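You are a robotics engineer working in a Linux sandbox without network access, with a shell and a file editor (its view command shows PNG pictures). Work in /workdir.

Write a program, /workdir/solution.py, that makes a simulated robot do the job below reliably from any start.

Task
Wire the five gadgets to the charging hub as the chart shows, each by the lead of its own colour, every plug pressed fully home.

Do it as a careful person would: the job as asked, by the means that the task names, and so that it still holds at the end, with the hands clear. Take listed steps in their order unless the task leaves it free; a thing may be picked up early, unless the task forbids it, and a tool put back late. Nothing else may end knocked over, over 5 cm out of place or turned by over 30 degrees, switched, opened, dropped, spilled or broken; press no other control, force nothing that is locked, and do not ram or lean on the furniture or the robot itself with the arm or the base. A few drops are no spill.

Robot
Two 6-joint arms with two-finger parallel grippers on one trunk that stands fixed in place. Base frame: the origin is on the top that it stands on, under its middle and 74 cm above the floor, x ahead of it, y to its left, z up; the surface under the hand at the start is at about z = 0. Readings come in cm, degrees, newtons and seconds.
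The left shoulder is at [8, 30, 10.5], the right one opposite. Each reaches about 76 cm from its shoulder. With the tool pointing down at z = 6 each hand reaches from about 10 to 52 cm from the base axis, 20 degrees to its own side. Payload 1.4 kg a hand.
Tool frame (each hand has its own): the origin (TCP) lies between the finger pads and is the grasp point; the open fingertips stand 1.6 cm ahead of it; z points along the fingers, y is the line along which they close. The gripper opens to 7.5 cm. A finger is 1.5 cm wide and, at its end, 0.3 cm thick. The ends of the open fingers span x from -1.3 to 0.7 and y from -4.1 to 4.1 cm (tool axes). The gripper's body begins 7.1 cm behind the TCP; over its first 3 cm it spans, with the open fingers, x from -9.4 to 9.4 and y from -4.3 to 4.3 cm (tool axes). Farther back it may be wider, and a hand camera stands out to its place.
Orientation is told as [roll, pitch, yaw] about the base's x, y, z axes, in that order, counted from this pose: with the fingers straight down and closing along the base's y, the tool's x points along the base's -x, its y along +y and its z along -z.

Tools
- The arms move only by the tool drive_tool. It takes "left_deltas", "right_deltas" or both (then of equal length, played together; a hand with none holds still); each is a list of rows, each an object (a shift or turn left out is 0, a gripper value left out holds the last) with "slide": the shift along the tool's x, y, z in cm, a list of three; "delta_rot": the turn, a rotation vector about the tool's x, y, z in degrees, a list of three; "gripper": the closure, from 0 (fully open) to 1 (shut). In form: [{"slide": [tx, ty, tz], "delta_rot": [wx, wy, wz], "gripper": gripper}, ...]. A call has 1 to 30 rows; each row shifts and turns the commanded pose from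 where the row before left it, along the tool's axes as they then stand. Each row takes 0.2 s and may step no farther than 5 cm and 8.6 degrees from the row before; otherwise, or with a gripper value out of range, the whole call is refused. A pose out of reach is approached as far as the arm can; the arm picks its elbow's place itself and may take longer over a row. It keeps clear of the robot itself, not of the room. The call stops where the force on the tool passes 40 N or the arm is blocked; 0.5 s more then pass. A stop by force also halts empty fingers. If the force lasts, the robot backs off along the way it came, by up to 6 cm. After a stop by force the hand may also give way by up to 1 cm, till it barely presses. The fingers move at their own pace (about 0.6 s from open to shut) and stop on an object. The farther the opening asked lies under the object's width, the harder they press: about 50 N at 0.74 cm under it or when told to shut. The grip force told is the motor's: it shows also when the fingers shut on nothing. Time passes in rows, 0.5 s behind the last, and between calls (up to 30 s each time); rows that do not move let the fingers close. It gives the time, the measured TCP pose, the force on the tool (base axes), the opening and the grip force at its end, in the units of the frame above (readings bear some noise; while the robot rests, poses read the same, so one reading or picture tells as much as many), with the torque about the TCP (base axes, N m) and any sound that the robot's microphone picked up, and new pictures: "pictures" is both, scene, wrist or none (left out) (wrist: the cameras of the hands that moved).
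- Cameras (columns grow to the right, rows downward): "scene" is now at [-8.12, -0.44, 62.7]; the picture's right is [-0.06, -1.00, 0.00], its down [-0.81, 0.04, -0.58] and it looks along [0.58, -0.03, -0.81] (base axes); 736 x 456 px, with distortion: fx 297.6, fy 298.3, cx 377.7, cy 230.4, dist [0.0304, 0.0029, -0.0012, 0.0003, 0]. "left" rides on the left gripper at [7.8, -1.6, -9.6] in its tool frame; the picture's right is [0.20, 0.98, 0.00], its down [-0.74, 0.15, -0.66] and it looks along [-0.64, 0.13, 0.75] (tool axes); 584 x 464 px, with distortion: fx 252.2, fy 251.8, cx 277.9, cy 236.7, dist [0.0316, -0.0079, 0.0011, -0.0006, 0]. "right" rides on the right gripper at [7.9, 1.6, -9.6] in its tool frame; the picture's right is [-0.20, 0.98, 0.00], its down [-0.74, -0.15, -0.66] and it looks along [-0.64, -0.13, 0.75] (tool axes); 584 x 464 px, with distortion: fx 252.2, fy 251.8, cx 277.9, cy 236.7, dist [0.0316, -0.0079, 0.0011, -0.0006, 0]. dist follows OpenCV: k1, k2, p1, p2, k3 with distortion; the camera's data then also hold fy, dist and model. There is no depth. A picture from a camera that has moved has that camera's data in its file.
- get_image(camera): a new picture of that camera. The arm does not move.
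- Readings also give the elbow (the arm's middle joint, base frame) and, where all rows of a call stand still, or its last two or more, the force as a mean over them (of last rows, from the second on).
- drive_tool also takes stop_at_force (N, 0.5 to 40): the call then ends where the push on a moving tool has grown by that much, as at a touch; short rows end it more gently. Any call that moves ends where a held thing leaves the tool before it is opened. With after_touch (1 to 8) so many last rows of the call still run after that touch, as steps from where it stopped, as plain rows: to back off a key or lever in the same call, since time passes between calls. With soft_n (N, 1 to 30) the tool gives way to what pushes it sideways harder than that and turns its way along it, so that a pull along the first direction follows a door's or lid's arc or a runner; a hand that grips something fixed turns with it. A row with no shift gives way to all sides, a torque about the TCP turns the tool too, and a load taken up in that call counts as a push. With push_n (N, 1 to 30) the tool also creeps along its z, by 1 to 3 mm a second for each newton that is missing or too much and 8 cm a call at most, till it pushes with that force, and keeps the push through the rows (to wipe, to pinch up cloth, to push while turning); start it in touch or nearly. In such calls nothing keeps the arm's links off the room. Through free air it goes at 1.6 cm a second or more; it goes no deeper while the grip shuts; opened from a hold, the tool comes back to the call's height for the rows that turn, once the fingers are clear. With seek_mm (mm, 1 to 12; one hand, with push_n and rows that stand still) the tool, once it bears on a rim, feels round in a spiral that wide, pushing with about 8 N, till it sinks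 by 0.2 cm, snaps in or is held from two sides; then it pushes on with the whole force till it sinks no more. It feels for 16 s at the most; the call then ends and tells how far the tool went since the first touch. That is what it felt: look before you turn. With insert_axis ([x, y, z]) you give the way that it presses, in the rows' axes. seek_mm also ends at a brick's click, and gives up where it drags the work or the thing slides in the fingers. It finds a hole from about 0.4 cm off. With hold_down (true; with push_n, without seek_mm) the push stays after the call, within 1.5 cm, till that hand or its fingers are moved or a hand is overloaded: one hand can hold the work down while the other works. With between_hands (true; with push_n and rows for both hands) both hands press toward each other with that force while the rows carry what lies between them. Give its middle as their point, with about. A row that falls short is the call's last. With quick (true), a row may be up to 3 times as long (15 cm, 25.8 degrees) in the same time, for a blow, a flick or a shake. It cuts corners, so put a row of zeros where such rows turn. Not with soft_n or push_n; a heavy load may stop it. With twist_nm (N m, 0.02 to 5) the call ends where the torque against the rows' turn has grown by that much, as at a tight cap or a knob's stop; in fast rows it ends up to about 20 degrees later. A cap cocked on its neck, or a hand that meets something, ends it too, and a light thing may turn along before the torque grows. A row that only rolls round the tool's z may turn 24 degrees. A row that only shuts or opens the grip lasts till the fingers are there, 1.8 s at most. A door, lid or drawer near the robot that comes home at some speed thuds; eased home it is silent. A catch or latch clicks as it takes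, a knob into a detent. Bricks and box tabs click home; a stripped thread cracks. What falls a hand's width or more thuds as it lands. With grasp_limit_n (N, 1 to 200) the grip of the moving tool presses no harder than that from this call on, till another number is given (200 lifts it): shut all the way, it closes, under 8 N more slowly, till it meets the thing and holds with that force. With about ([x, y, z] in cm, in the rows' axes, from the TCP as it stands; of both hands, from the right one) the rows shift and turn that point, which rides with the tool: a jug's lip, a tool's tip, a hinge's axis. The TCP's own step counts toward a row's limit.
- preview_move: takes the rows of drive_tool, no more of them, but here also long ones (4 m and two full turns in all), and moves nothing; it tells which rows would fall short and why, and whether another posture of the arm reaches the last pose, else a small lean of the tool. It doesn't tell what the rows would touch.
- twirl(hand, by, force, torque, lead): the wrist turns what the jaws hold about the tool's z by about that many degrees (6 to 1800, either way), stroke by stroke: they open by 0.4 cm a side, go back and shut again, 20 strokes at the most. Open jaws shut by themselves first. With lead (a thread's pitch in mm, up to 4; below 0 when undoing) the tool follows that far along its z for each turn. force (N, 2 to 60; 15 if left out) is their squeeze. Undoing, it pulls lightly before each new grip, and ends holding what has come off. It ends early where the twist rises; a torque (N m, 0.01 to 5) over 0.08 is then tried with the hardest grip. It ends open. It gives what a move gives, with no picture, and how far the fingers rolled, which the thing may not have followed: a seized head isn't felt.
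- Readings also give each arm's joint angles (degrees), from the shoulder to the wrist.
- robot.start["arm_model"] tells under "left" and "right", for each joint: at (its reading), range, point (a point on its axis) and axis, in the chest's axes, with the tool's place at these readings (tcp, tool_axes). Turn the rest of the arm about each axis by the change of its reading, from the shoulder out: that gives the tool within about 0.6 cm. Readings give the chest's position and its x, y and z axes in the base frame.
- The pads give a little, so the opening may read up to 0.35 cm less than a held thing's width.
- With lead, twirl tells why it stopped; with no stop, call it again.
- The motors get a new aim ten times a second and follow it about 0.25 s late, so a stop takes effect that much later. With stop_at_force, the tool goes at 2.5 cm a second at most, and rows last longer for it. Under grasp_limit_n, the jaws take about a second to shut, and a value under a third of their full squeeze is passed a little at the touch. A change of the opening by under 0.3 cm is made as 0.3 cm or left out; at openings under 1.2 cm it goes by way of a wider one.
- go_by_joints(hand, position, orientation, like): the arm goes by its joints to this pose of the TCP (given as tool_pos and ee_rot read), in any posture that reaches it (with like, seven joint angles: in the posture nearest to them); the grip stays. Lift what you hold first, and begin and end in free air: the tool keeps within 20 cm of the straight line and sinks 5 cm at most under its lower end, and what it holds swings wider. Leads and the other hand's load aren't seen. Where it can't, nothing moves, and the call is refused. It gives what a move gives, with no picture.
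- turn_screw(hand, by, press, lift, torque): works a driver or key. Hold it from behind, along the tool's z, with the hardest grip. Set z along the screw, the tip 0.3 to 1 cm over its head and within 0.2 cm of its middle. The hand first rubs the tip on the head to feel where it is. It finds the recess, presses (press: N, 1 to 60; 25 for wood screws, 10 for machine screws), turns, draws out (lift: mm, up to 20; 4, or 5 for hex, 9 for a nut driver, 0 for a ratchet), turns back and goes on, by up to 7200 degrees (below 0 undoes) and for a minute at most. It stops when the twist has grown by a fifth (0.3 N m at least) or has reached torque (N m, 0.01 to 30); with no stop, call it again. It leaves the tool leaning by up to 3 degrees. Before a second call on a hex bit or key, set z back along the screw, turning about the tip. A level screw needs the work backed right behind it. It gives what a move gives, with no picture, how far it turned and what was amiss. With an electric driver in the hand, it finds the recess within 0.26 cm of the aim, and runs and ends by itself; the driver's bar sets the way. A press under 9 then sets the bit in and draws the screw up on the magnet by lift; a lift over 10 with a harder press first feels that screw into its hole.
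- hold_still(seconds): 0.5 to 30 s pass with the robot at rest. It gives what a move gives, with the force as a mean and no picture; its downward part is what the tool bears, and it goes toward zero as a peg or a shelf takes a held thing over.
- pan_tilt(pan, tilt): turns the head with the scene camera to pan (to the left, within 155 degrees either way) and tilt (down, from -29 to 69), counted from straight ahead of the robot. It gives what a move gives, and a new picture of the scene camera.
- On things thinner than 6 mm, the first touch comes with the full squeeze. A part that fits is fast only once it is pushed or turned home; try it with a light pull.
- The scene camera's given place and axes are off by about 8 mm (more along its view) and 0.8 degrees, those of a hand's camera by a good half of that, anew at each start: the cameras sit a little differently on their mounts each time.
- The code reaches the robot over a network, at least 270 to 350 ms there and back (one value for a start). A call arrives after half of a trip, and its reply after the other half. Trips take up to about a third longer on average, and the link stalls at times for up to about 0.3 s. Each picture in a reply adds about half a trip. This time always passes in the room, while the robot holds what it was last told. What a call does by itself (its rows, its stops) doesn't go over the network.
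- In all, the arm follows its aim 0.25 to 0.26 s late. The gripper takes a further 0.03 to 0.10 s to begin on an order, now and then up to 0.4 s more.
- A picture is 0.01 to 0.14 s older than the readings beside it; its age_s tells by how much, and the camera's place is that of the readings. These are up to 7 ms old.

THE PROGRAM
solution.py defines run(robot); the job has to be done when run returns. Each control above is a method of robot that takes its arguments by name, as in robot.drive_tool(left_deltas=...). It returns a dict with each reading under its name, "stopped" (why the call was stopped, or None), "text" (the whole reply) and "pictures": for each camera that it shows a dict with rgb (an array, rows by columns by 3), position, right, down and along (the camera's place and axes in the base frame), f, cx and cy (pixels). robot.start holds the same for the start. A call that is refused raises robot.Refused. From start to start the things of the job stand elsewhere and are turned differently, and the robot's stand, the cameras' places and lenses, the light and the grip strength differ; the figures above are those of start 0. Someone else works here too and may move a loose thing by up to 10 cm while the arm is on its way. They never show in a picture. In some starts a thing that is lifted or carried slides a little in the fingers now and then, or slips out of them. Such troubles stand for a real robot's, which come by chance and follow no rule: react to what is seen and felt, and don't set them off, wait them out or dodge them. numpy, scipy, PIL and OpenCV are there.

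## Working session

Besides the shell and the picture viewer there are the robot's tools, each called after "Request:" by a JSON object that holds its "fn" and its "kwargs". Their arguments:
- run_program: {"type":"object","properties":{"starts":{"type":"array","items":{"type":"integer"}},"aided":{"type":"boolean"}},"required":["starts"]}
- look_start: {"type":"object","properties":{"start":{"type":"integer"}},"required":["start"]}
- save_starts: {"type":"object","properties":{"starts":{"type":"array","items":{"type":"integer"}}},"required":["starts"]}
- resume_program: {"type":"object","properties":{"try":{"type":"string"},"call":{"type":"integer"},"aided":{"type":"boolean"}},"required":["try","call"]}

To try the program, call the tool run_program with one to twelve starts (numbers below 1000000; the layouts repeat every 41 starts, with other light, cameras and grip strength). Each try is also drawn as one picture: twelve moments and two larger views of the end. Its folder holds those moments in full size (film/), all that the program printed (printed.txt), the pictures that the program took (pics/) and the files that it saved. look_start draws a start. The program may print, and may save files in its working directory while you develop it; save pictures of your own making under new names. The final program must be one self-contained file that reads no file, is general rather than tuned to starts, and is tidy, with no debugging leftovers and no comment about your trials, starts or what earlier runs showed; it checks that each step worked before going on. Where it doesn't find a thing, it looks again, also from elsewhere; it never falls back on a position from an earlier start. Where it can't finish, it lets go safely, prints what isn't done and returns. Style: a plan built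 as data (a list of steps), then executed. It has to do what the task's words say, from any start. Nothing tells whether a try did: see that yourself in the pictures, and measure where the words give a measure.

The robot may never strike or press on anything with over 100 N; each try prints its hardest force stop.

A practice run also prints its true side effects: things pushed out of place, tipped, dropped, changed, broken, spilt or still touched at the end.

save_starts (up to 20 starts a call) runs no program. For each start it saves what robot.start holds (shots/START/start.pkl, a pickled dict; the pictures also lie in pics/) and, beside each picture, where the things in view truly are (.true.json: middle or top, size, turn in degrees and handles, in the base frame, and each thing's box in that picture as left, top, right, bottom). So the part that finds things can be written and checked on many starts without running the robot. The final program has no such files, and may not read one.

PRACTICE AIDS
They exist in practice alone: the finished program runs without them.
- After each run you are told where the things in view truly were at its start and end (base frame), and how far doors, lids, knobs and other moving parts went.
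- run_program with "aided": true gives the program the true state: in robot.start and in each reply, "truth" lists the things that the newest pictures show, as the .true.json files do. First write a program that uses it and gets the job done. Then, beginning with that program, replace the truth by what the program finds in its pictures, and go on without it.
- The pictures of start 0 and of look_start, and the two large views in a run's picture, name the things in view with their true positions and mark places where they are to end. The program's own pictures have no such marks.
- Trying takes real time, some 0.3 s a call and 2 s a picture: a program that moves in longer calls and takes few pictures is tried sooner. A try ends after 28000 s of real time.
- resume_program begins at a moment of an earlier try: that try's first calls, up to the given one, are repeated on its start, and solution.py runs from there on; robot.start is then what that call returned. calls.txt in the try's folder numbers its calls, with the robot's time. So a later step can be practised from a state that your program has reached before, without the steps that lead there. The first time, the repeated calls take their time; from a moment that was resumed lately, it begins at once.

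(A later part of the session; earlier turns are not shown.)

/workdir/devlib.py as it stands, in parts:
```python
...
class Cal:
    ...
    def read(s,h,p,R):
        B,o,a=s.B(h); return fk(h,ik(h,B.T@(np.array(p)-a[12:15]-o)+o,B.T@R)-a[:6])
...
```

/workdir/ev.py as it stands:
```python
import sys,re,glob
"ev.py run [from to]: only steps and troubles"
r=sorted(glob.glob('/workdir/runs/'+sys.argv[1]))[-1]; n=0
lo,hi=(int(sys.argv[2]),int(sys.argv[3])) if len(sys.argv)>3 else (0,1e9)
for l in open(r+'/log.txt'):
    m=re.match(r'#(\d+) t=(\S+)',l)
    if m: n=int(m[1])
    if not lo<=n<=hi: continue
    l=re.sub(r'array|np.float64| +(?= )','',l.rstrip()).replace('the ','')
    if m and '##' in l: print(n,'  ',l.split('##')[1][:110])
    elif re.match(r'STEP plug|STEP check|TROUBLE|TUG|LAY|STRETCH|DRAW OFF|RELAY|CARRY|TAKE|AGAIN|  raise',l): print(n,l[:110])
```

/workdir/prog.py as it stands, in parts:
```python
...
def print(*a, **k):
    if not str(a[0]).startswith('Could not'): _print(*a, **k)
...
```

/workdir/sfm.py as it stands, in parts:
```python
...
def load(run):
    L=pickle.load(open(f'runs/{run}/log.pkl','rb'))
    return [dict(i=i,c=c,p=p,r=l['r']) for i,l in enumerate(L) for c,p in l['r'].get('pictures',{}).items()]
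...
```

```bash
cd /workdir && cat parts/p5*.py
```

```text
# ---------------------------------------------------------------- moving the arms

PARKED = np.array([0, -35, 70, 28, 0, 0.0])  # reared up, out of the head camera's way
READY = np.array([0, -20, 85, 70, 0, 0.0])
OPENING = 7.5
FRICTION = np.array([0.42, 0.6, 0.7, 0.62, 0.55, 0.52])  # the lead that a joint needs to move at all
LINK_RADII = (4.0, 4.8, 3.6, 4.0)
# The hand as balls (x, y, z, radius) in the tool's axes; a finger's y counts outward from its pad.
FINGER = np.array([(0.7, 0.1, 1.6, 0), (-1.3, 0.1, 1.6, 0), (-2.2, 0.4, -0.5, 0), (-3.6, 0.6, -2.6, 0), (-6, 0.8, -4.8, 0),
                   (0.7, 0, -1.5, 0), (0.7, 1.6, -1.7, 0), (0.7, 3.2, -5, 0), (-3, 3, -6, 0)])
PALM = np.array([(x, y, z, 0) for x in (-9.4, -6, -2.7, 0.6) for y in (-4.3, -1.5, 1.5, 4.3) for z in (-7.1, -10)]
                + [(-4.4, 0, -12, 3.3), (-4.4, 0, -15.5, 3.3), (3.5, 0, -12, 1.2)])
BALL = np.array([v / np.linalg.norm(v) for v in itertools.product((-1, 0, 1), repeat=3) if any(v)])
TRUNK = (0, 0, 0, 4.5, 4.5, 70)
ARM_BASES = [(x, 30 * side, 0, *size) for side in (1, -1) for x, *size in ((7, 6, 6, 15.5), (6, 5.3, 11.5, 6))]


@dataclass(frozen=True)
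class Room:
    """What a moving arm has to keep clear of."""
    boxes: tuple  # (x, y, heading, half depth, half width, height), standing on the table
    wall: float
    floor: float = 0.0
    load: tuple = ()  # balls in the tool's axes for what the hand holds

    @staticmethod
    def gaps(balls, boxes):
        boxes = np.array(boxes, float)
        offset = balls[:, None, :2] - boxes[:, :2]
        cosine, sine = np.cos(np.radians(boxes[:, 2])), np.sin(np.radians(boxes[:, 2]))
        beyond = np.stack([abs(offset[..., 0] * cosine + offset[..., 1] * sine) - boxes[:, 3],
                           abs(offset[..., 1] * cosine - offset[..., 0] * sine) - boxes[:, 4],
                           balls[:, None, 2] - boxes[:, 5]])
        return np.linalg.norm(np.maximum(beyond, 0), axis=0) + np.minimum(beyond.max(0), 0) - balls[:, 3:]

    def clearance(self, arm, q, opening):
        corners, axes = arm.model.links(q)
        hand = np.vstack([(FINGER + [0, opening / 2, 0, 0]) * [1, side, 1, 1] for side in (1, -1)]
                         + [PALM, [*arm.model.mount[0], 1.8], *self.load])
        hand[:, :3] = corners[-1] + (hand[:, :3] + TCP_FROM_WRIST) @ axes.T
        links = np.vstack([np.c_[np.linspace(a, b, count), np.full(count, radius)]
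                           for a, b, radius, count in zip(corners, corners[1:], LINK_RADII, (6, 2, 7, 3))])
        outward = np.cross(corners[-1] - corners[-2], along(q[0] + 90)) / WRIST
        balls = np.vstack([hand, links[3:], [*corners[-1] + 5.3 * outward, 3.8]])  # the last is the wrist's motor
        own_arm = np.linalg.norm(hand[:, None, :3] - links[:5, :3], axis=2) - hand[:, 3:] - links[:5, 3]
        body = min(self.gaps(balls, [TRUNK]).min(), self.gaps(hand, ARM_BASES).min(), own_arm.min()) - arm.shyness
        return min(self.gaps(balls, self.boxes).min(), body,
                   (self.wall - balls[:, 1] - balls[:, 3]).min(), (balls[:, 2] - balls[:, 3]).min() - self.floor)


def box_round(body, pose, grow=0.0):
    return (*pose, body.depth / 2 + grow, body.width / 2 + grow, body.height + grow)


def joint_line(start, goal, step=3.0):
    count = int(abs(goal - start).max() / step) + 1
    return [start + (goal - start) * k / count for k in range(1, count + 1)]


class Arm:
    """One arm.  Its soft joints trail the command, so it is told a learned lead beyond each goal."""

    def __init__(self, station, hand):
        self.station, self.hand = station, hand
        self.model = ArmModel(hand, station.reply)
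        self.told = self.q
        self.lead = {1: FRICTION.copy(), -1: -FRICTION}
        self.parked = False
        self.shyness = 0.0  # a further gap to the robot's body, which grows whenever the robot balks at a move
        self.rest_height = 0.0  # the height of the TCP at which what it holds stands on the table

    @property
    def q(self):
        return read_joints(self.station.reply, self.hand)

    @property
    def pose(self):
        return self.model.tool(self.q)

    @property
    def opening(self):
        return self.station.reply[self.hand + "_width"]

    @property
    def force(self):
        return np.array(self.station.reply[self.hand + "_wrist_force"])

    @property
    def middle_lead(self):
        return (self.lead[1] + self.lead[-1]) / 2

    def solids(self, q, opening):
        """Convex solids that cover the arm in a picture."""
        corners, axes = self.model.links(q)
        tcp = corners[-1] + axes @ TCP_FROM_WRIST
        hand = [(FINGER[:, :3] + [0, opening / 2, 0]) * [1, side, 1] for side in (1, -1)] + [block(-9.4, 0.9, 9.4, -10, -5.6)]
        return [tcp + part @ axes.T for part in hand] + [
            np.vstack([a + radius * BALL, b + radius * BALL])
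            for a, b, radius in zip([corners[0] * [1, 1, 0], *corners], [*corners, tcp - 13 * axes[:, 2]], (6, *LINK_RADII, 4))]

    def row(self, start, goal):
        """The row that leads from one joint command to another, and its size in cm."""
        (position, axes), (new_position, new_axes) = forward(self.hand, start), forward(self.hand, goal)
        slide, twist = axes.T @ (new_position - position), turn_vector(axes.T @ new_axes)
        return {"slide": slide.tolist(), "delta_rot": twist.tolist()}, max(np.linalg.norm(slide), np.linalg.norm(twist) / 1.72)

    def rows_through(self, commands, step):
        """Rows of at most this step (or, for 0, one a command) through these joint commands, and the command after each."""
        fine = [self.told]
        for command in commands:
            single = not step and self.row(fine[-1], command)[1] < 4.95
            fine += [command] if single else joint_line(fine[-1], command, 0.3 * min(step, 3) or 2.5)
        rows, last = [], fine[0]
        for q, ahead in zip(fine[1:], [*fine[2:], None]):
            if ahead is None or self.row(last, ahead)[1] > step:
                rows.append((self.row(last, q)[0], q))
                last = q
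        return rows

    def drive(self, commands, step=4.5, opening=None, still=0, look=False):
        """Plays joint commands."""
        rows = self.rows_through(commands, step)
        rows += [({}, rows[-1][1] if rows else self.told)] * max(still + look, not rows)
        if opening is not None:
            rows[0] = {**rows[0][0], "gripper": float(np.clip(1 - opening / OPENING, 0, 1))}, rows[0][1]
        while rows:
            batch, rows = rows[:30], rows[30:]
            reply = self.station.call("drive_tool", **{self.hand + "_deltas": [row for row, _ in batch]},
                                      pictures="wrist" if look and not rows else "none")
            self.told = batch[-1][1]
            note(self.hand[0], len(batch), np.round(self.pose[0], 2), np.round(self.told - self.q, 1), self.force, self.opening)  #DEV
            if reply["stopped"] or "as far as the arm can" in reply["text"]:
                for arm in self.station.arms:
                    arm.told = arm.q
                self.shyness += 0.8 * ("meet the robot's body" in reply["text"] and self.shyness < 2)
                raise Trouble(f"the {self.hand} arm stopped: {reply['stopped'] or 'it fell short'}")

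    def grip(self, opening):
        self.drive([], opening=opening)
        self.rest_height = self.pose[0][2]

    def look(self):
        """What the hand's camera shows now, and the pixels that the hand itself hides."""
        pictures = self.station.reply.get("pictures") or {}
        if self.hand not in pictures:
            pictures = self.station.robot.get_image(camera=self.hand)["pictures"]
        view = View(pictures[self.hand], self.model.camera(self.q))
        return view, covered(view, self.solids(self.q, self.opening)[:3], 3)

    def follow(self, path, push=None, **options):
        """Goes along a path of joint readings, with the lead that each joint's way of moving needs.

        The push is a force that the tool is to exert meanwhile, and the point of the tool where it acts.
        """
        commands, last, way = [], self.q, np.zeros(6)
        for q in path:
            way = np.where(abs(q - last) > 0.06, np.sign(q - last), way)
            last = np.where(abs(q - last) > 0.06, q, last)
            commands.append(q + self.lead[1] * (1 + way) / 2 + self.lead[-1] * (1 - way) / 2
                            + (self.model.lead_for_force(q, *push) if push else 0))
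        self.drive(commands, **options)
        if not push:
            surprise = np.clip(path[-1] - self.q, -0.6, 0.6)
            for sign in (1, -1):
                self.lead[sign] = np.clip(self.lead[sign] + surprise * np.where(way == sign, 0.7, 0.3), -2.5, 2.5)

    def exerted(self, direction, point):
        """The force along a direction that the joints' lag behind their command stands for."""
        unit = self.model.lead_for_force(self.q, direction, point)
        return (self.told - self.q - self.middle_lead) @ unit / (unit @ unit)

    def straight(self, goal, start=None, step=1.0):
        """The joint path of a straight move to a pose, or None if it leaves the arm's reach."""
        start = start or self.pose
        twist = turn_vector(start[1].T @ goal[1])
        count = int(max(np.linalg.norm(goal[0] - start[0]), np.linalg.norm(twist) / 3) / step) + 1
        path = [self.model.joints(start[0] + (goal[0] - start[0]) * k / count, start[1] @ turn(twist * k / count))
                for k in range(1, count + 1)]
        path = [q for k, q in enumerate(path, 1) if q is not None or 2 < k or k == count]  # it may begin at a joint's limit
        return None if any(q is None for q in path) else path

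    def move(self, position, axes=None, **options):
        path = self.straight((position, self.pose[1] if axes is None else axes))
        if path is None:
            raise Trouble(f"the {self.hand} arm cannot reach that far")
        self.follow(path, **options)

    def settle(self, position, axes, within=0.08, **options):
        """Moves to a pose and corrects what the friction leaves."""
        for _ in range(3):
            self.move(position, axes, **options)
            if np.linalg.norm(self.pose[0] - position) < within:
                break

    def is_clear(self, path, room, margin, opening=None):
        opening = self.opening if opening is None else opening
        return path is not None and all(room.clearance(self, q, opening) > margin for q in path[::-1])

    def route(self, start, goal, room, opening):
        """A joint path that keeps clear of the room: direct, by way of raised poses, or by a detour."""
        at_ends = min(room.clearance(self, q, opening) - 0.2 for q in (start, goal))

        def raised(q):
            position, axes = self.model.tool(q)
            lifts = [self.model.joints(position + rise * UP, axes) for rise in (14, 8, 4)]
            return [[]] + [[lift] for lift in lifts if lift is not None][:1] + [[np.r_[q[0], READY[1:]]]]

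        detours = np.random.default_rng(0).uniform([-70, -35, 60, 30, -30, -60], [70, 20, 120, 80, 30, 60], (60, 1, 6))
        ways = [[start, *stops, goal] for stops in (*(a + b for a in raised(start) for b in raised(goal)), *detours)]
        for margin, stops in itertools.product((1.5, 0.4), ways):
            path = [q for a, b in zip(stops, stops[1:]) for q in joint_line(a, b)]
            if self.is_clear(path, room, min(margin, at_ends), opening):
                return path
        raise Trouble(f"the {self.hand} arm has no free way")

    def level_route(self, start, goal, room, opening, rises):
        """A path of straight moves that keeps what the hand holds level and low, or None."""
        ends = [self.model.joints(*pose) for pose in (start, goal)]
        if any(q is None for q in ends):
            return None
        margin = min(0.6, *(room.clearance(self, q, opening) - 0.15 for q in ends))
        asides = [np.array([x, y, 0.0]) for x, y in ((0, 0), (-4, 0), (-9, 0), (-15, 0), (7, 0), (0, 7), (0, -7))]
        ways = [[start, (start[0] + a + rise * UP, start[1]), (goal[0] + b + rise * UP, goal[1]), goal]
                for rise in rises for a in asides for b in asides[:4]]
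        for stops in sorted(ways, key=lambda way: sum(np.linalg.norm(b[0] - a[0]) for a, b in zip(way, way[1:]))):
            legs = [self.straight(b, a) for a, b in zip(stops, stops[1:])]
            if all(self.is_clear(leg, room, margin, opening) for leg in legs):
                return sum(legs, [])
        return None

    def reaches(self, poses, room, margin, opening):
        joints = [self.model.joints(*pose) for pose in poses]
        return all(q is not None for q in joints) and self.is_clear(joints, room, margin, opening)

    def travel(self, goal, room, opening=None, **options):
        """Goes to these joint readings through free air."""
        if goal is None:
            raise Trouble(f"the {self.hand} arm cannot reach that far")
        self.station.other(self).park(room)
        if self.parked:
            self.parked = False
            self.drive([READY])
        self.follow(self.route(self.q, goal, room, max(self.opening, opening or 0)), opening=opening, **options)

    def let_go(self, room):
        position, axes = self.pose
        if self.station.reply[self.hand + "_gripper_force"] > 5:
            with contextlib.suppress(Trouble):
                self.move(position * [1, 1, 0] + self.rest_height * UP, axes, step=1.0)
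        self.grip(min(self.opening + 1.6, OPENING))
        position, axes = self.pose
        margin = min(0, room.clearance(self, self.q, self.opening)) - 0.1
        for shift in (7 * UP, -9 * axes[:, 2], 2 * UP - 6 * along(0)):
            path = self.straight((position + shift, axes))
            if self.is_clear(path, room, margin):
                with contextlib.suppress(Trouble):
                    return self.follow(path, step=2.0)

    def fold(self):
        """Goes from near READY to PARKED.  The move by joints leaves the command exactly known again."""
        position, axes = forward(self.hand, READY)
        orientation = Rotation.from_matrix(axes @ DOWN).as_euler("xyz", degrees=True)
        self.station.call("go_by_joints", hand=self.hand, position=position.tolist(), orientation=orientation.tolist())
        self.told = READY
        self.drive([PARKED])
        self.parked = True

    def park(self, room):
        if not self.parked:
            self.drive(self.route(self.q, READY, room, self.opening))
            self.fold()
```

```bash
cd /workdir && cat > t_after.py <<'E'
import glob,re,sys,numpy as np
def arrs(l): return [np.array(x.split(),float) for x in re.findall(r'\[([-\d. e]+)\]',l)]
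for r in sorted(glob.glob('runs/02[56]_*')):
    L=open(r+'/log.txt').read().split('\n'); last=None; n=0
    for i,l in enumerate(L):
        if m:=re.match(r'#(\d+)',l): n=int(m[1])
        if l.startswith('LAY'): last=l.split()[1:3]
        if l.startswith('STATE') and last and l.split()[1]==last[0]:
            a=arrs(l); 
            if len(a)==2:
                p,t=a; h=np.radians(p[2]); d=t[:2]-p[:2]; s=1 if last[1]=='gadget' else -1
                side=s*(d[1]*np.cos(h)-d[0]*np.sin(h)); fw=d[0]*np.cos(h)+d[1]*np.sin(h); dh=(t[2]-p[2]+180)%360-180
            else: side=fw=dh=np.nan
            ev=[x.split()[0][:3] for x in L[i:] if re.match(r'(TAKE|TUG|RELAY|LAY) '+last[0],x) or (x.startswith('TROUBLE') and last[0] in x)]
            if not (abs(side-4.4)<1.2 and ev==['TAK','TAK']): print(r[5:],n,*last,f'{side:.1f} {fw:.1f} {dh:.0f}',l.split(']')[1].split('[')[0],' '.join(ev[:9]))
            else: print('.',end='')
            last=None
E
python3 t_after.py; grep "gadget yellow" runs/026_start155/log.txt | sed -n '12,30p' | cut -c1-100
```

```text
025_start146 199 yellow gadget 5.9 -2.1 -11  True 0.39 False True  LAY TAK TAK
.025_start146 274 white gadget 11.3 -7.7 56  False 0.11 True False  LAY TAK TAK
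025_start146 289 white gadget -3.5 -0.9 -4  True 0.12 False False  TAK TAK
025_start146 349 blue gadget 7.1 -0.0 -3  True 0.09 False True  TAK TAK
025_start146 439 green gadget nan nan nan  False 0.14 True True None LAY TAK TAK TUG TUG TUG TUG TUG TRO
025_start146 457 green hub nan nan nan  True 0.12 False True None TAK TAK TUG TUG TUG TUG TUG TRO TUG
025_start147 129 green gadget 6.4 2.3 -6  True 0.28 False True  TAK TAK
.025_start147 311 white gadget 6.4 -0.1 0  True 0.1 False True  TAK TAK
025_start147 371 red gadget 6.2 -0.3 -7  True 0.1 False False  TAK TAK
025_start149 154 blue gadget 4.4 -0.5 -7  False 0.31 False False  LAY LAY TRO LAY TAK TAK
025_start149 169 blue gadget 4.5 -0.7 1  False 0.13 False False  LAY TRO LAY TAK TAK
025_start149 183 blue gadget -2.6 1.0 14  False 0.81 True True  LAY TAK TAK
025_start149 197 blue hub 7.5 -3.4 -10  True 0.21 False False  TAK TAK
.025_start149 293 yellow gadget 5.4 -0.0 -11  True 0.14 False True  TAK REL TAK
025_start149 376 red gadget 5.9 -0.8 7  True 0.08 False True  TAK TAK
025_start150 86 white gadget 6.2 0.4 8  True 0.09 False False  TAK TAK
025_start150 149 green gadget 10.3 -2.0 49  True 0.12 True True  TAK TAK TRO TAK TRO REL TAK
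025_start150 200 red gadget -0.8 4.5 -19  False 0.54 False True  LAY TAK TRO TAK TAK
025_start150 255 red gadget -2.6 -5.0 -26  True 0.09 False False  TAK TAK
025_start150 314 blue gadget 7.7 -1.9 4  True 0.09 False False  TAK TAK
025_start150 388 yellow gadget -4.9 -2.7 -130  True 0.44 False True  TAK REL TAK TRO TUG TAK TRO TAK
025_start152 308 white gadget 7.0 -0.9 3  True 0.11 False True  TAK TAK
025_start152 503 blue gadget 2.7 0.2 -4  True 0.7 False False  TAK REL TAK
025_start154 81 white gadget -5.1 -1.7 -180  True 0.13 False True  TAK TRO LAY TAK TAK TRO TAK TRO TAK
025_start154 105 white hub 1.5 1.6 21  True 0.99 False False  TAK TAK TRO TAK TRO TAK TRO TUG
025_start154 187 blue gadget 6.1 -2.6 17  True 0.25 False True  TAK TAK
.025_start155 392 yellow gadget 5.2 -0.0 2  True 0.1 False True  TAK TAK TAK TAK TAK TAK
025_start155 519 white gadget 4.6 0.4 2  True 0.08 False True  LAY TAK TAK
025_start155 534 white gadget 3.0 1.3 0  True 0.12 False True  TAK TAK
025_start155 732 green gadget 6.2 1.1 -35  True 0.07 False False  TAK REL TAK TAK TAK
025_start157 167 red gadget 3.2 2.3 15  True 0.1 False True  TAK TAK
025_start157 239 blue gadget 6.6 -0.1 -2  True 0.09 False False  TAK TAK
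025_start157 350 yellow gadget 5.9 1.3 -24  True 0.13 False True  TAK TAK
...025_start158 368 red gadget 6.3 -1.8 -13  True 0.09 False False  TAK TAK
025_start161 111 green gadget 6.1 -1.7 -12  True 0.13 False True  TAK TAK
025_start161 174 white gadget 5.8 0.0 -4  True 0.09 True True  TAK TAK
025_start161 299 yellow gadget -2.6 -2.0 25  True 0.45 False True  TAK TAK
025_start161 338 red gadget 7.4 1.1 3  True 0.12 True False  TAK REL REL TAK
.025_start162 154 blue gadget 4.4 -0.3 1  False 0.11 True False  LAY TRO LAY TAK TAK
025_start162 168 blue gadget -4.8 0.7 -5  False 0.29 True False  LAY TAK TAK
025_start162 185 blue hub 2.2 2.1 16  True 0.2 False True  TAK TAK
.025_start162 300 green gadget 6.3 -1.2 1  False 0.12 True True  LAY TAK TAK
.025_start162 381 red gadget 7.1 2.7 -10  True 0.11 False False  TAK TAK
025_start163 124 green gadget 2.6 2.0 -10  False 0.22 False False  REL TAK TAK
025_start163 197 blue gadget 4.4 -0.1 2  False 0.12 False False  LAY TAK TAK
025_start163 214 blue gadget 8.3 -0.1 4  True 0.14 False False  TAK TAK
025_start163 277 red gadget 1.5 -4.1 -20  True 0.25 False False  TAK TAK TRO
025_start163 341 yellow gadget 6.5 0.5 -5  True 0.12 False True  TAK TAK
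025_start163 407 white gadget 4.4 -0.2 -1  True 0.1 True True  LAY LAY TAK TAK
026_start155 181 green gadget nan nan nan  False 0.18 False False None TRO TRO LAY TAK REL TUG REL TUG REL
026_start155 300 yellow gadget 3.2 8.6 60  True 1.0 False True  TAK TRO TAK TAK TAK TAK TAK TAK TAK
026_start155 463 green hub -1.2 -12.4 -83  True 0.14 False True  TAK REL TUG REL TUG REL TAK TRO TUG
026_start155 637 white gadget -6.6 0.1 -6  True 0.09 False False  TAK TRO TAK TAK
026_start155 714 red gadget 6.8 -0.9 12  True 0.09 False False  TAK TAK
..026_start165 283 yellow gadget 6.1 -0.0 -27  True 0.11 False True  TAK TAK
.026_start166 325 yellow gadget -2.5 -0.5 -4  True 0.75 False True  TAK TAK TUG TUG TRO TUG TUG TRO TUG
..026_start168 306 yellow gadget 6.0 -0.6 -27  True 0.1 False True  TAK TAK
..026_start171 140 green gadget 6.0 1.6 -30  True 0.15 False True  TAK TAK
026_start171 206 white gadget 5.6 1.1 9  True 0.08 False False  TAK TAK
026_start171 268 blue gadget 6.4 -1.7 8  True 0.18 False True  TAK TAK
.026_start171 397 red gadget 6.3 2.3 -16  True 0.05 False False  TAK TAK
026_start173 163 green gadget 6.1 -1.1 27  True 0.15 False False  TAK TAK
026_start173 226 blue gadget 5.0 -0.6 -8  True 0.1 False False  TAK TAK TRO TAK
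026_start173 456 red gadget 6.9 2.7 1  False 0.11 False False  LAY REL TAK TAK
.026_start176 211 green gadget 4.8 0.5 -9  True 0.14 False True  TAK TRO TAK TAK
.026_start176 423 yellow gadget 6.5 -3.1 -12  True 0.09 False True  TAK TAK
026_start177 136 green gadget 5.9 0.1 4  True 0.13 False True  TAK TAK
026_start177 195 blue gadget 4.9 -0.8 9  True 0.29 True False  LAY TAK TAK
026_start177 211 blue gadget 5.7 -1.4 -5  True 0.09 False True  TAK TAK
026_start177 273 yellow gadget 6.8 -0.1 14  True 0.13 False True  TAK TAK
026_start177 371 white gadget 4.9 1.2 7  True 0.12 False True  TAK REL TAK
026_start178 312 blue hub 8.6 -5.7 -36  True 0.11 False True  TAK TAK
026_start178 540 yellow gadget 1.4 -11.1 171  False 0.08 True False  REL TRO LAY LAY TAK TAK
  gadget yellow [ 30.95 -22.31 -53.68] 0.4 [ 3.44 -0.7  94.92]
  gadget yellow [ 36.67 -24.57 -56.05] 0.32 [-2.06  1.52 99.41]
  gadget yellow [ 36.39 -24.81 -59.18] 0.34 [ -1.91   1.77 100.5 ]
  gadget yellow [ 36.39 -24.79 -58.94] 0.35 [ -1.87   1.8  100.66]
  gadget yellow [ 36.43 -24.78 -58.3 ] 0.36 [-1.95  1.74 99.76]
  gadget yellow [ 36.39 -24.82 -59.31] 0.36 [ -1.89   1.8  100.84]
  gadget yellow [ 36.43 -24.81 -58.74] 0.36 [ -1.94   1.8  100.07]
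check_gadget yellow [ 0.26 -0.06] 0.73 21080
check_gadget yellow [-0.23  0.29] 0.65 11474
  gadget yellow [ 46.55 -25.22  20.01] 0.15 [  0.58   0.78 -13.99]
check_gadget yellow [0.13 0.3 ] 0.67 10182
  gadget yellow [ 44.33 -28.31 -20.77] 0.23 [ 2.79  3.96 26.65]
check_gadget yellow [0.14 0.26] 0.67 10460
  gadget yellow [ 46.55 -25.32  20.4 ] 0.16 [  0.58   0.88 -14.44]
check_gadget yellow [0.27 0.31] 0.6 10282
  gadget yellow [ 47.39 -26.73   0.01] 0.15 [-0.21  2.26  5.12]
  gadget yellow [ 46.6  -25.28  19.01] 0.15 [  0.58   0.82 -13.92]
  gadget yellow [ 44.17 -28.2  -15.96] 0.25 [ 2.96  3.74 21.92]
  gadget yellow [ 44.21 -28.   -17.53] 0.24 [ 2.87  3.57 21.27]
```

```bash
cd /workdir && python3 ev.py 025_start146 | cut -c1-170 | grep -v "heard: snap" | head -40; grep -m3 "plugs green" runs/025_start146/log.txt; grep -m4 "plugs green" runs/026_start155/log.txt
```

```text
43 DRAW OFF green hub [ 32.54 0.81 107.85] [ 14.59 -11.91 107.85] left
57 DRAW OFF green gadget [36.83 2.21 95.1 ] [22.21 26.09 95.1 ] left
91 CARRY blue [42.48 18.5 -3.04] [46.2 20.56 0. ] left [ 0.91 0. -0.42]
115 CARRY white [ 43.15 -10.92 21.78] [ 44.2 -11.84 0. ] left [ 0. -0.67 -0.74]
141 STEP plug red lead into pocket radio
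142 TAKE red gadget [26.74 45.41 98.69] left
160 STEP plug red lead into port 3
164 TAKE red hub [ 22.31 44.42 102.04] left
181 STEP plug yellow lead into emergency lantern
185 LAY yellow gadget [ 33.24 -41.23 174.91] right 20 {'gadget': ([ 38.21, -20.67, 60. ]), 'hub': ([ 34.4 , -18.47
192 TROUBLE fingers have not closed on yellow cord alone
195 STEP plug yellow lead into emergency lantern
199 LAY yellow gadget [ 34.8 -40.18 224.81] right 20 {'gadget': ([ 38.21, -18.17, 60. ]), 'hub': ([ 34.4 , -15.97,
217 TAKE yellow gadget [ 37.96 -18.12 54.38] right
234 STEP plug yellow lead into port 2
238 TAKE yellow hub [ 33.82 -15.61 49.24] right
256 STEP plug white lead into wifi router
260 LAY white gadget [ 24.26 -15.74 211.32] right 0 {'gadget': ([ 33.46, -24.84, 65.01]), 'hub': ([ 29.15, -24.41,
267     ['stopped in row 16 (right hand): held thing left tool; commanded pose is now measured one']
267 TROUBLE right arm stopped: stopped in row 16 (right hand): held thing left tool; commanded pose is now measure
270 STEP plug white lead into wifi router
274 LAY white gadget [ 32.39 -31.29 355.51] right 0 {'gadget': ([ 26. , -22.12, 90. ]), 'hub': ([ 21.6 , -22.12, 9
289 TAKE white gadget [ 24.44 -22.89 84.2 ] right
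308 STEP plug white lead into port 5
312 TAKE white hub [ 32.94 -24.85 -66.2 ] right
328 STEP plug blue lead into battery pack
332 LAY blue gadget [ 18.66 13.25 178.52] right 0 {'gadget': ([32.38, 18.52, 22.55]), 'hub': ([30.22, 22.48, 32.99
349 TAKE blue gadget [32.63 18.56 31.97] left
368 STEP plug blue lead into port 1
372 TAKE blue hub [31.97 30.45 42.56] left
392 STEP plug green lead into mosquito trap
396 LAY green gadget [ 35.74 -3.69 644.25] right 0 {'gadget': ([ 32.86, -28.38, 45. ]), 'hub': ([ 29.75, -25.27, 4
403 TROUBLE fingers have not closed on green cord alone
406 STEP plug green lead into mosquito trap
410 TUG green gadget [ 23.64 20.1 443.73] [ 23.07 14.93 443.73] [ 2.43 -13.79 0. ] left [ 0. 0. -1.]
425 LAY green gadget [ 39.33 -5.58 265. ] right 0 {'gadget': ([ 35.36, -30.89, 45. ]), 'hub': ([ 32.25, -27.78, 45
432 TROUBLE fingers have not closed on green cord alone
435 STEP plug green lead into port 4
439 LAY green hub [ 39.23 -6.49 258.07] right 0 {'hub': ([ 34.4 , -12.94, 60. ]), 'gadget': ([ 38.21, -15.14, 60. 
457 TAKE green hub [ 33.49 -14.07 58.41] right
  plugs green [([32.5, 0.8, 107.9], 1.0, 1.79), ([36.7, 2.1, 109.5], 0.69, 1.5)]
  plugs green [([14.4, -12.2, 131.9], 1.0, 1.65), ([36.8, 2.2, 95.1], 0.65, 1.47)]
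  plugs green [([14.8, -16.0, 159.8], 1.0, 1.75), ([24.4, 20.6, 60.7], 0.34, 1.04)]
  plugs green [([34.7, -15.9, 121.5], 1.0, 1.81), ([38.4, -13.5, 123.4], 0.74, 1.47)]
  plugs green [([25.9, -20.1, 135.5], 1.0, 1.65), ([38.4, -13.5, 123.4], 0.71, 1.44)]
  plugs green [([27.4, -10.7, 147.1], 1.0, 1.62), ([38.4, -13.6, 137.7], 0.81, 1.46)]
  plugs green [([26.6, -7.7, 148.3], 1.0, 1.67), ([40.6, -13.2, 132.6], 0.8, 1.51)]
```

Request:
{"fn": "look_start", "kwargs": {"start": 146}}

```text
t: 0.0
left_tool_pos: [39.57, 29.6, 12.2]
left_ee_rot: [-0.3, 0.6, 0.2]
left_wrist_force: [0.5, -0.9, 0.0]
left_torque: [0.04, -0.02, 0.0]
left_width: 7.5
left_gripper_force: 0.1
left_joint angles: [0.4, 24.8, 0.0, 75.1, 80.7, 89.6, 0.6]
left_elbow: [19.1, 29.9, 34.48]
right_tool_pos: [39.67, -29.57, 12.5]
right_ee_rot: [0.4, 0.9, -0.2]
right_wrist_force: [0.5, 0.8, -0.1]
right_torque: [0.02, 0.08, -0.01]
right_width: 7.5
right_gripper_force: 0.0
right_joint angles: [0.4, 25.4, 0.0, 73.6, 81.9, 89.6, 0.6]
right_elbow: [19.31, -29.91, 34.4]
chest position: [0.0, 0.01, 10.51]
chest axes: [[1.0, 0.0, 0.0], [0.0, 1.0, 0.0], [0.0, 0.0, 1.0]]
head pan, tilt: [9.3, 57.9]
pictures: runs/027_start146/pics/000_scene.png, runs/027_start146/pics/000_right.png, runs/027_start146/pics/000_left.png
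```

```bash
cd /workdir && ls shots | tr '\n' ' '; python3 - <<'E'
import pickle,cv2,numpy as np,glob
ims=[]
for s in (23,32):
    f=glob.glob(f'shots/{s}/start.pkl')
    if not f: continue
    d=pickle.load(open(f[0],'rb'))
    a=d['pictures']['scene']['rgb'][40:260,280:580,::-1]; ims.append(cv2.resize(a,None,fx=2.2,fy=2.2,interpolation=cv2.INTER_CUBIC))
cv2.imwrite('v/a.png',np.hstack(ims))
E
```

```text
0 1 10 11 12 13 14 15 16 17 18 19 2 20 21 22 23 24 25 26 27 28 3 30 31 32 33 34 35 36 37 38 39 4 40 5 6 7 70 8 9 
```

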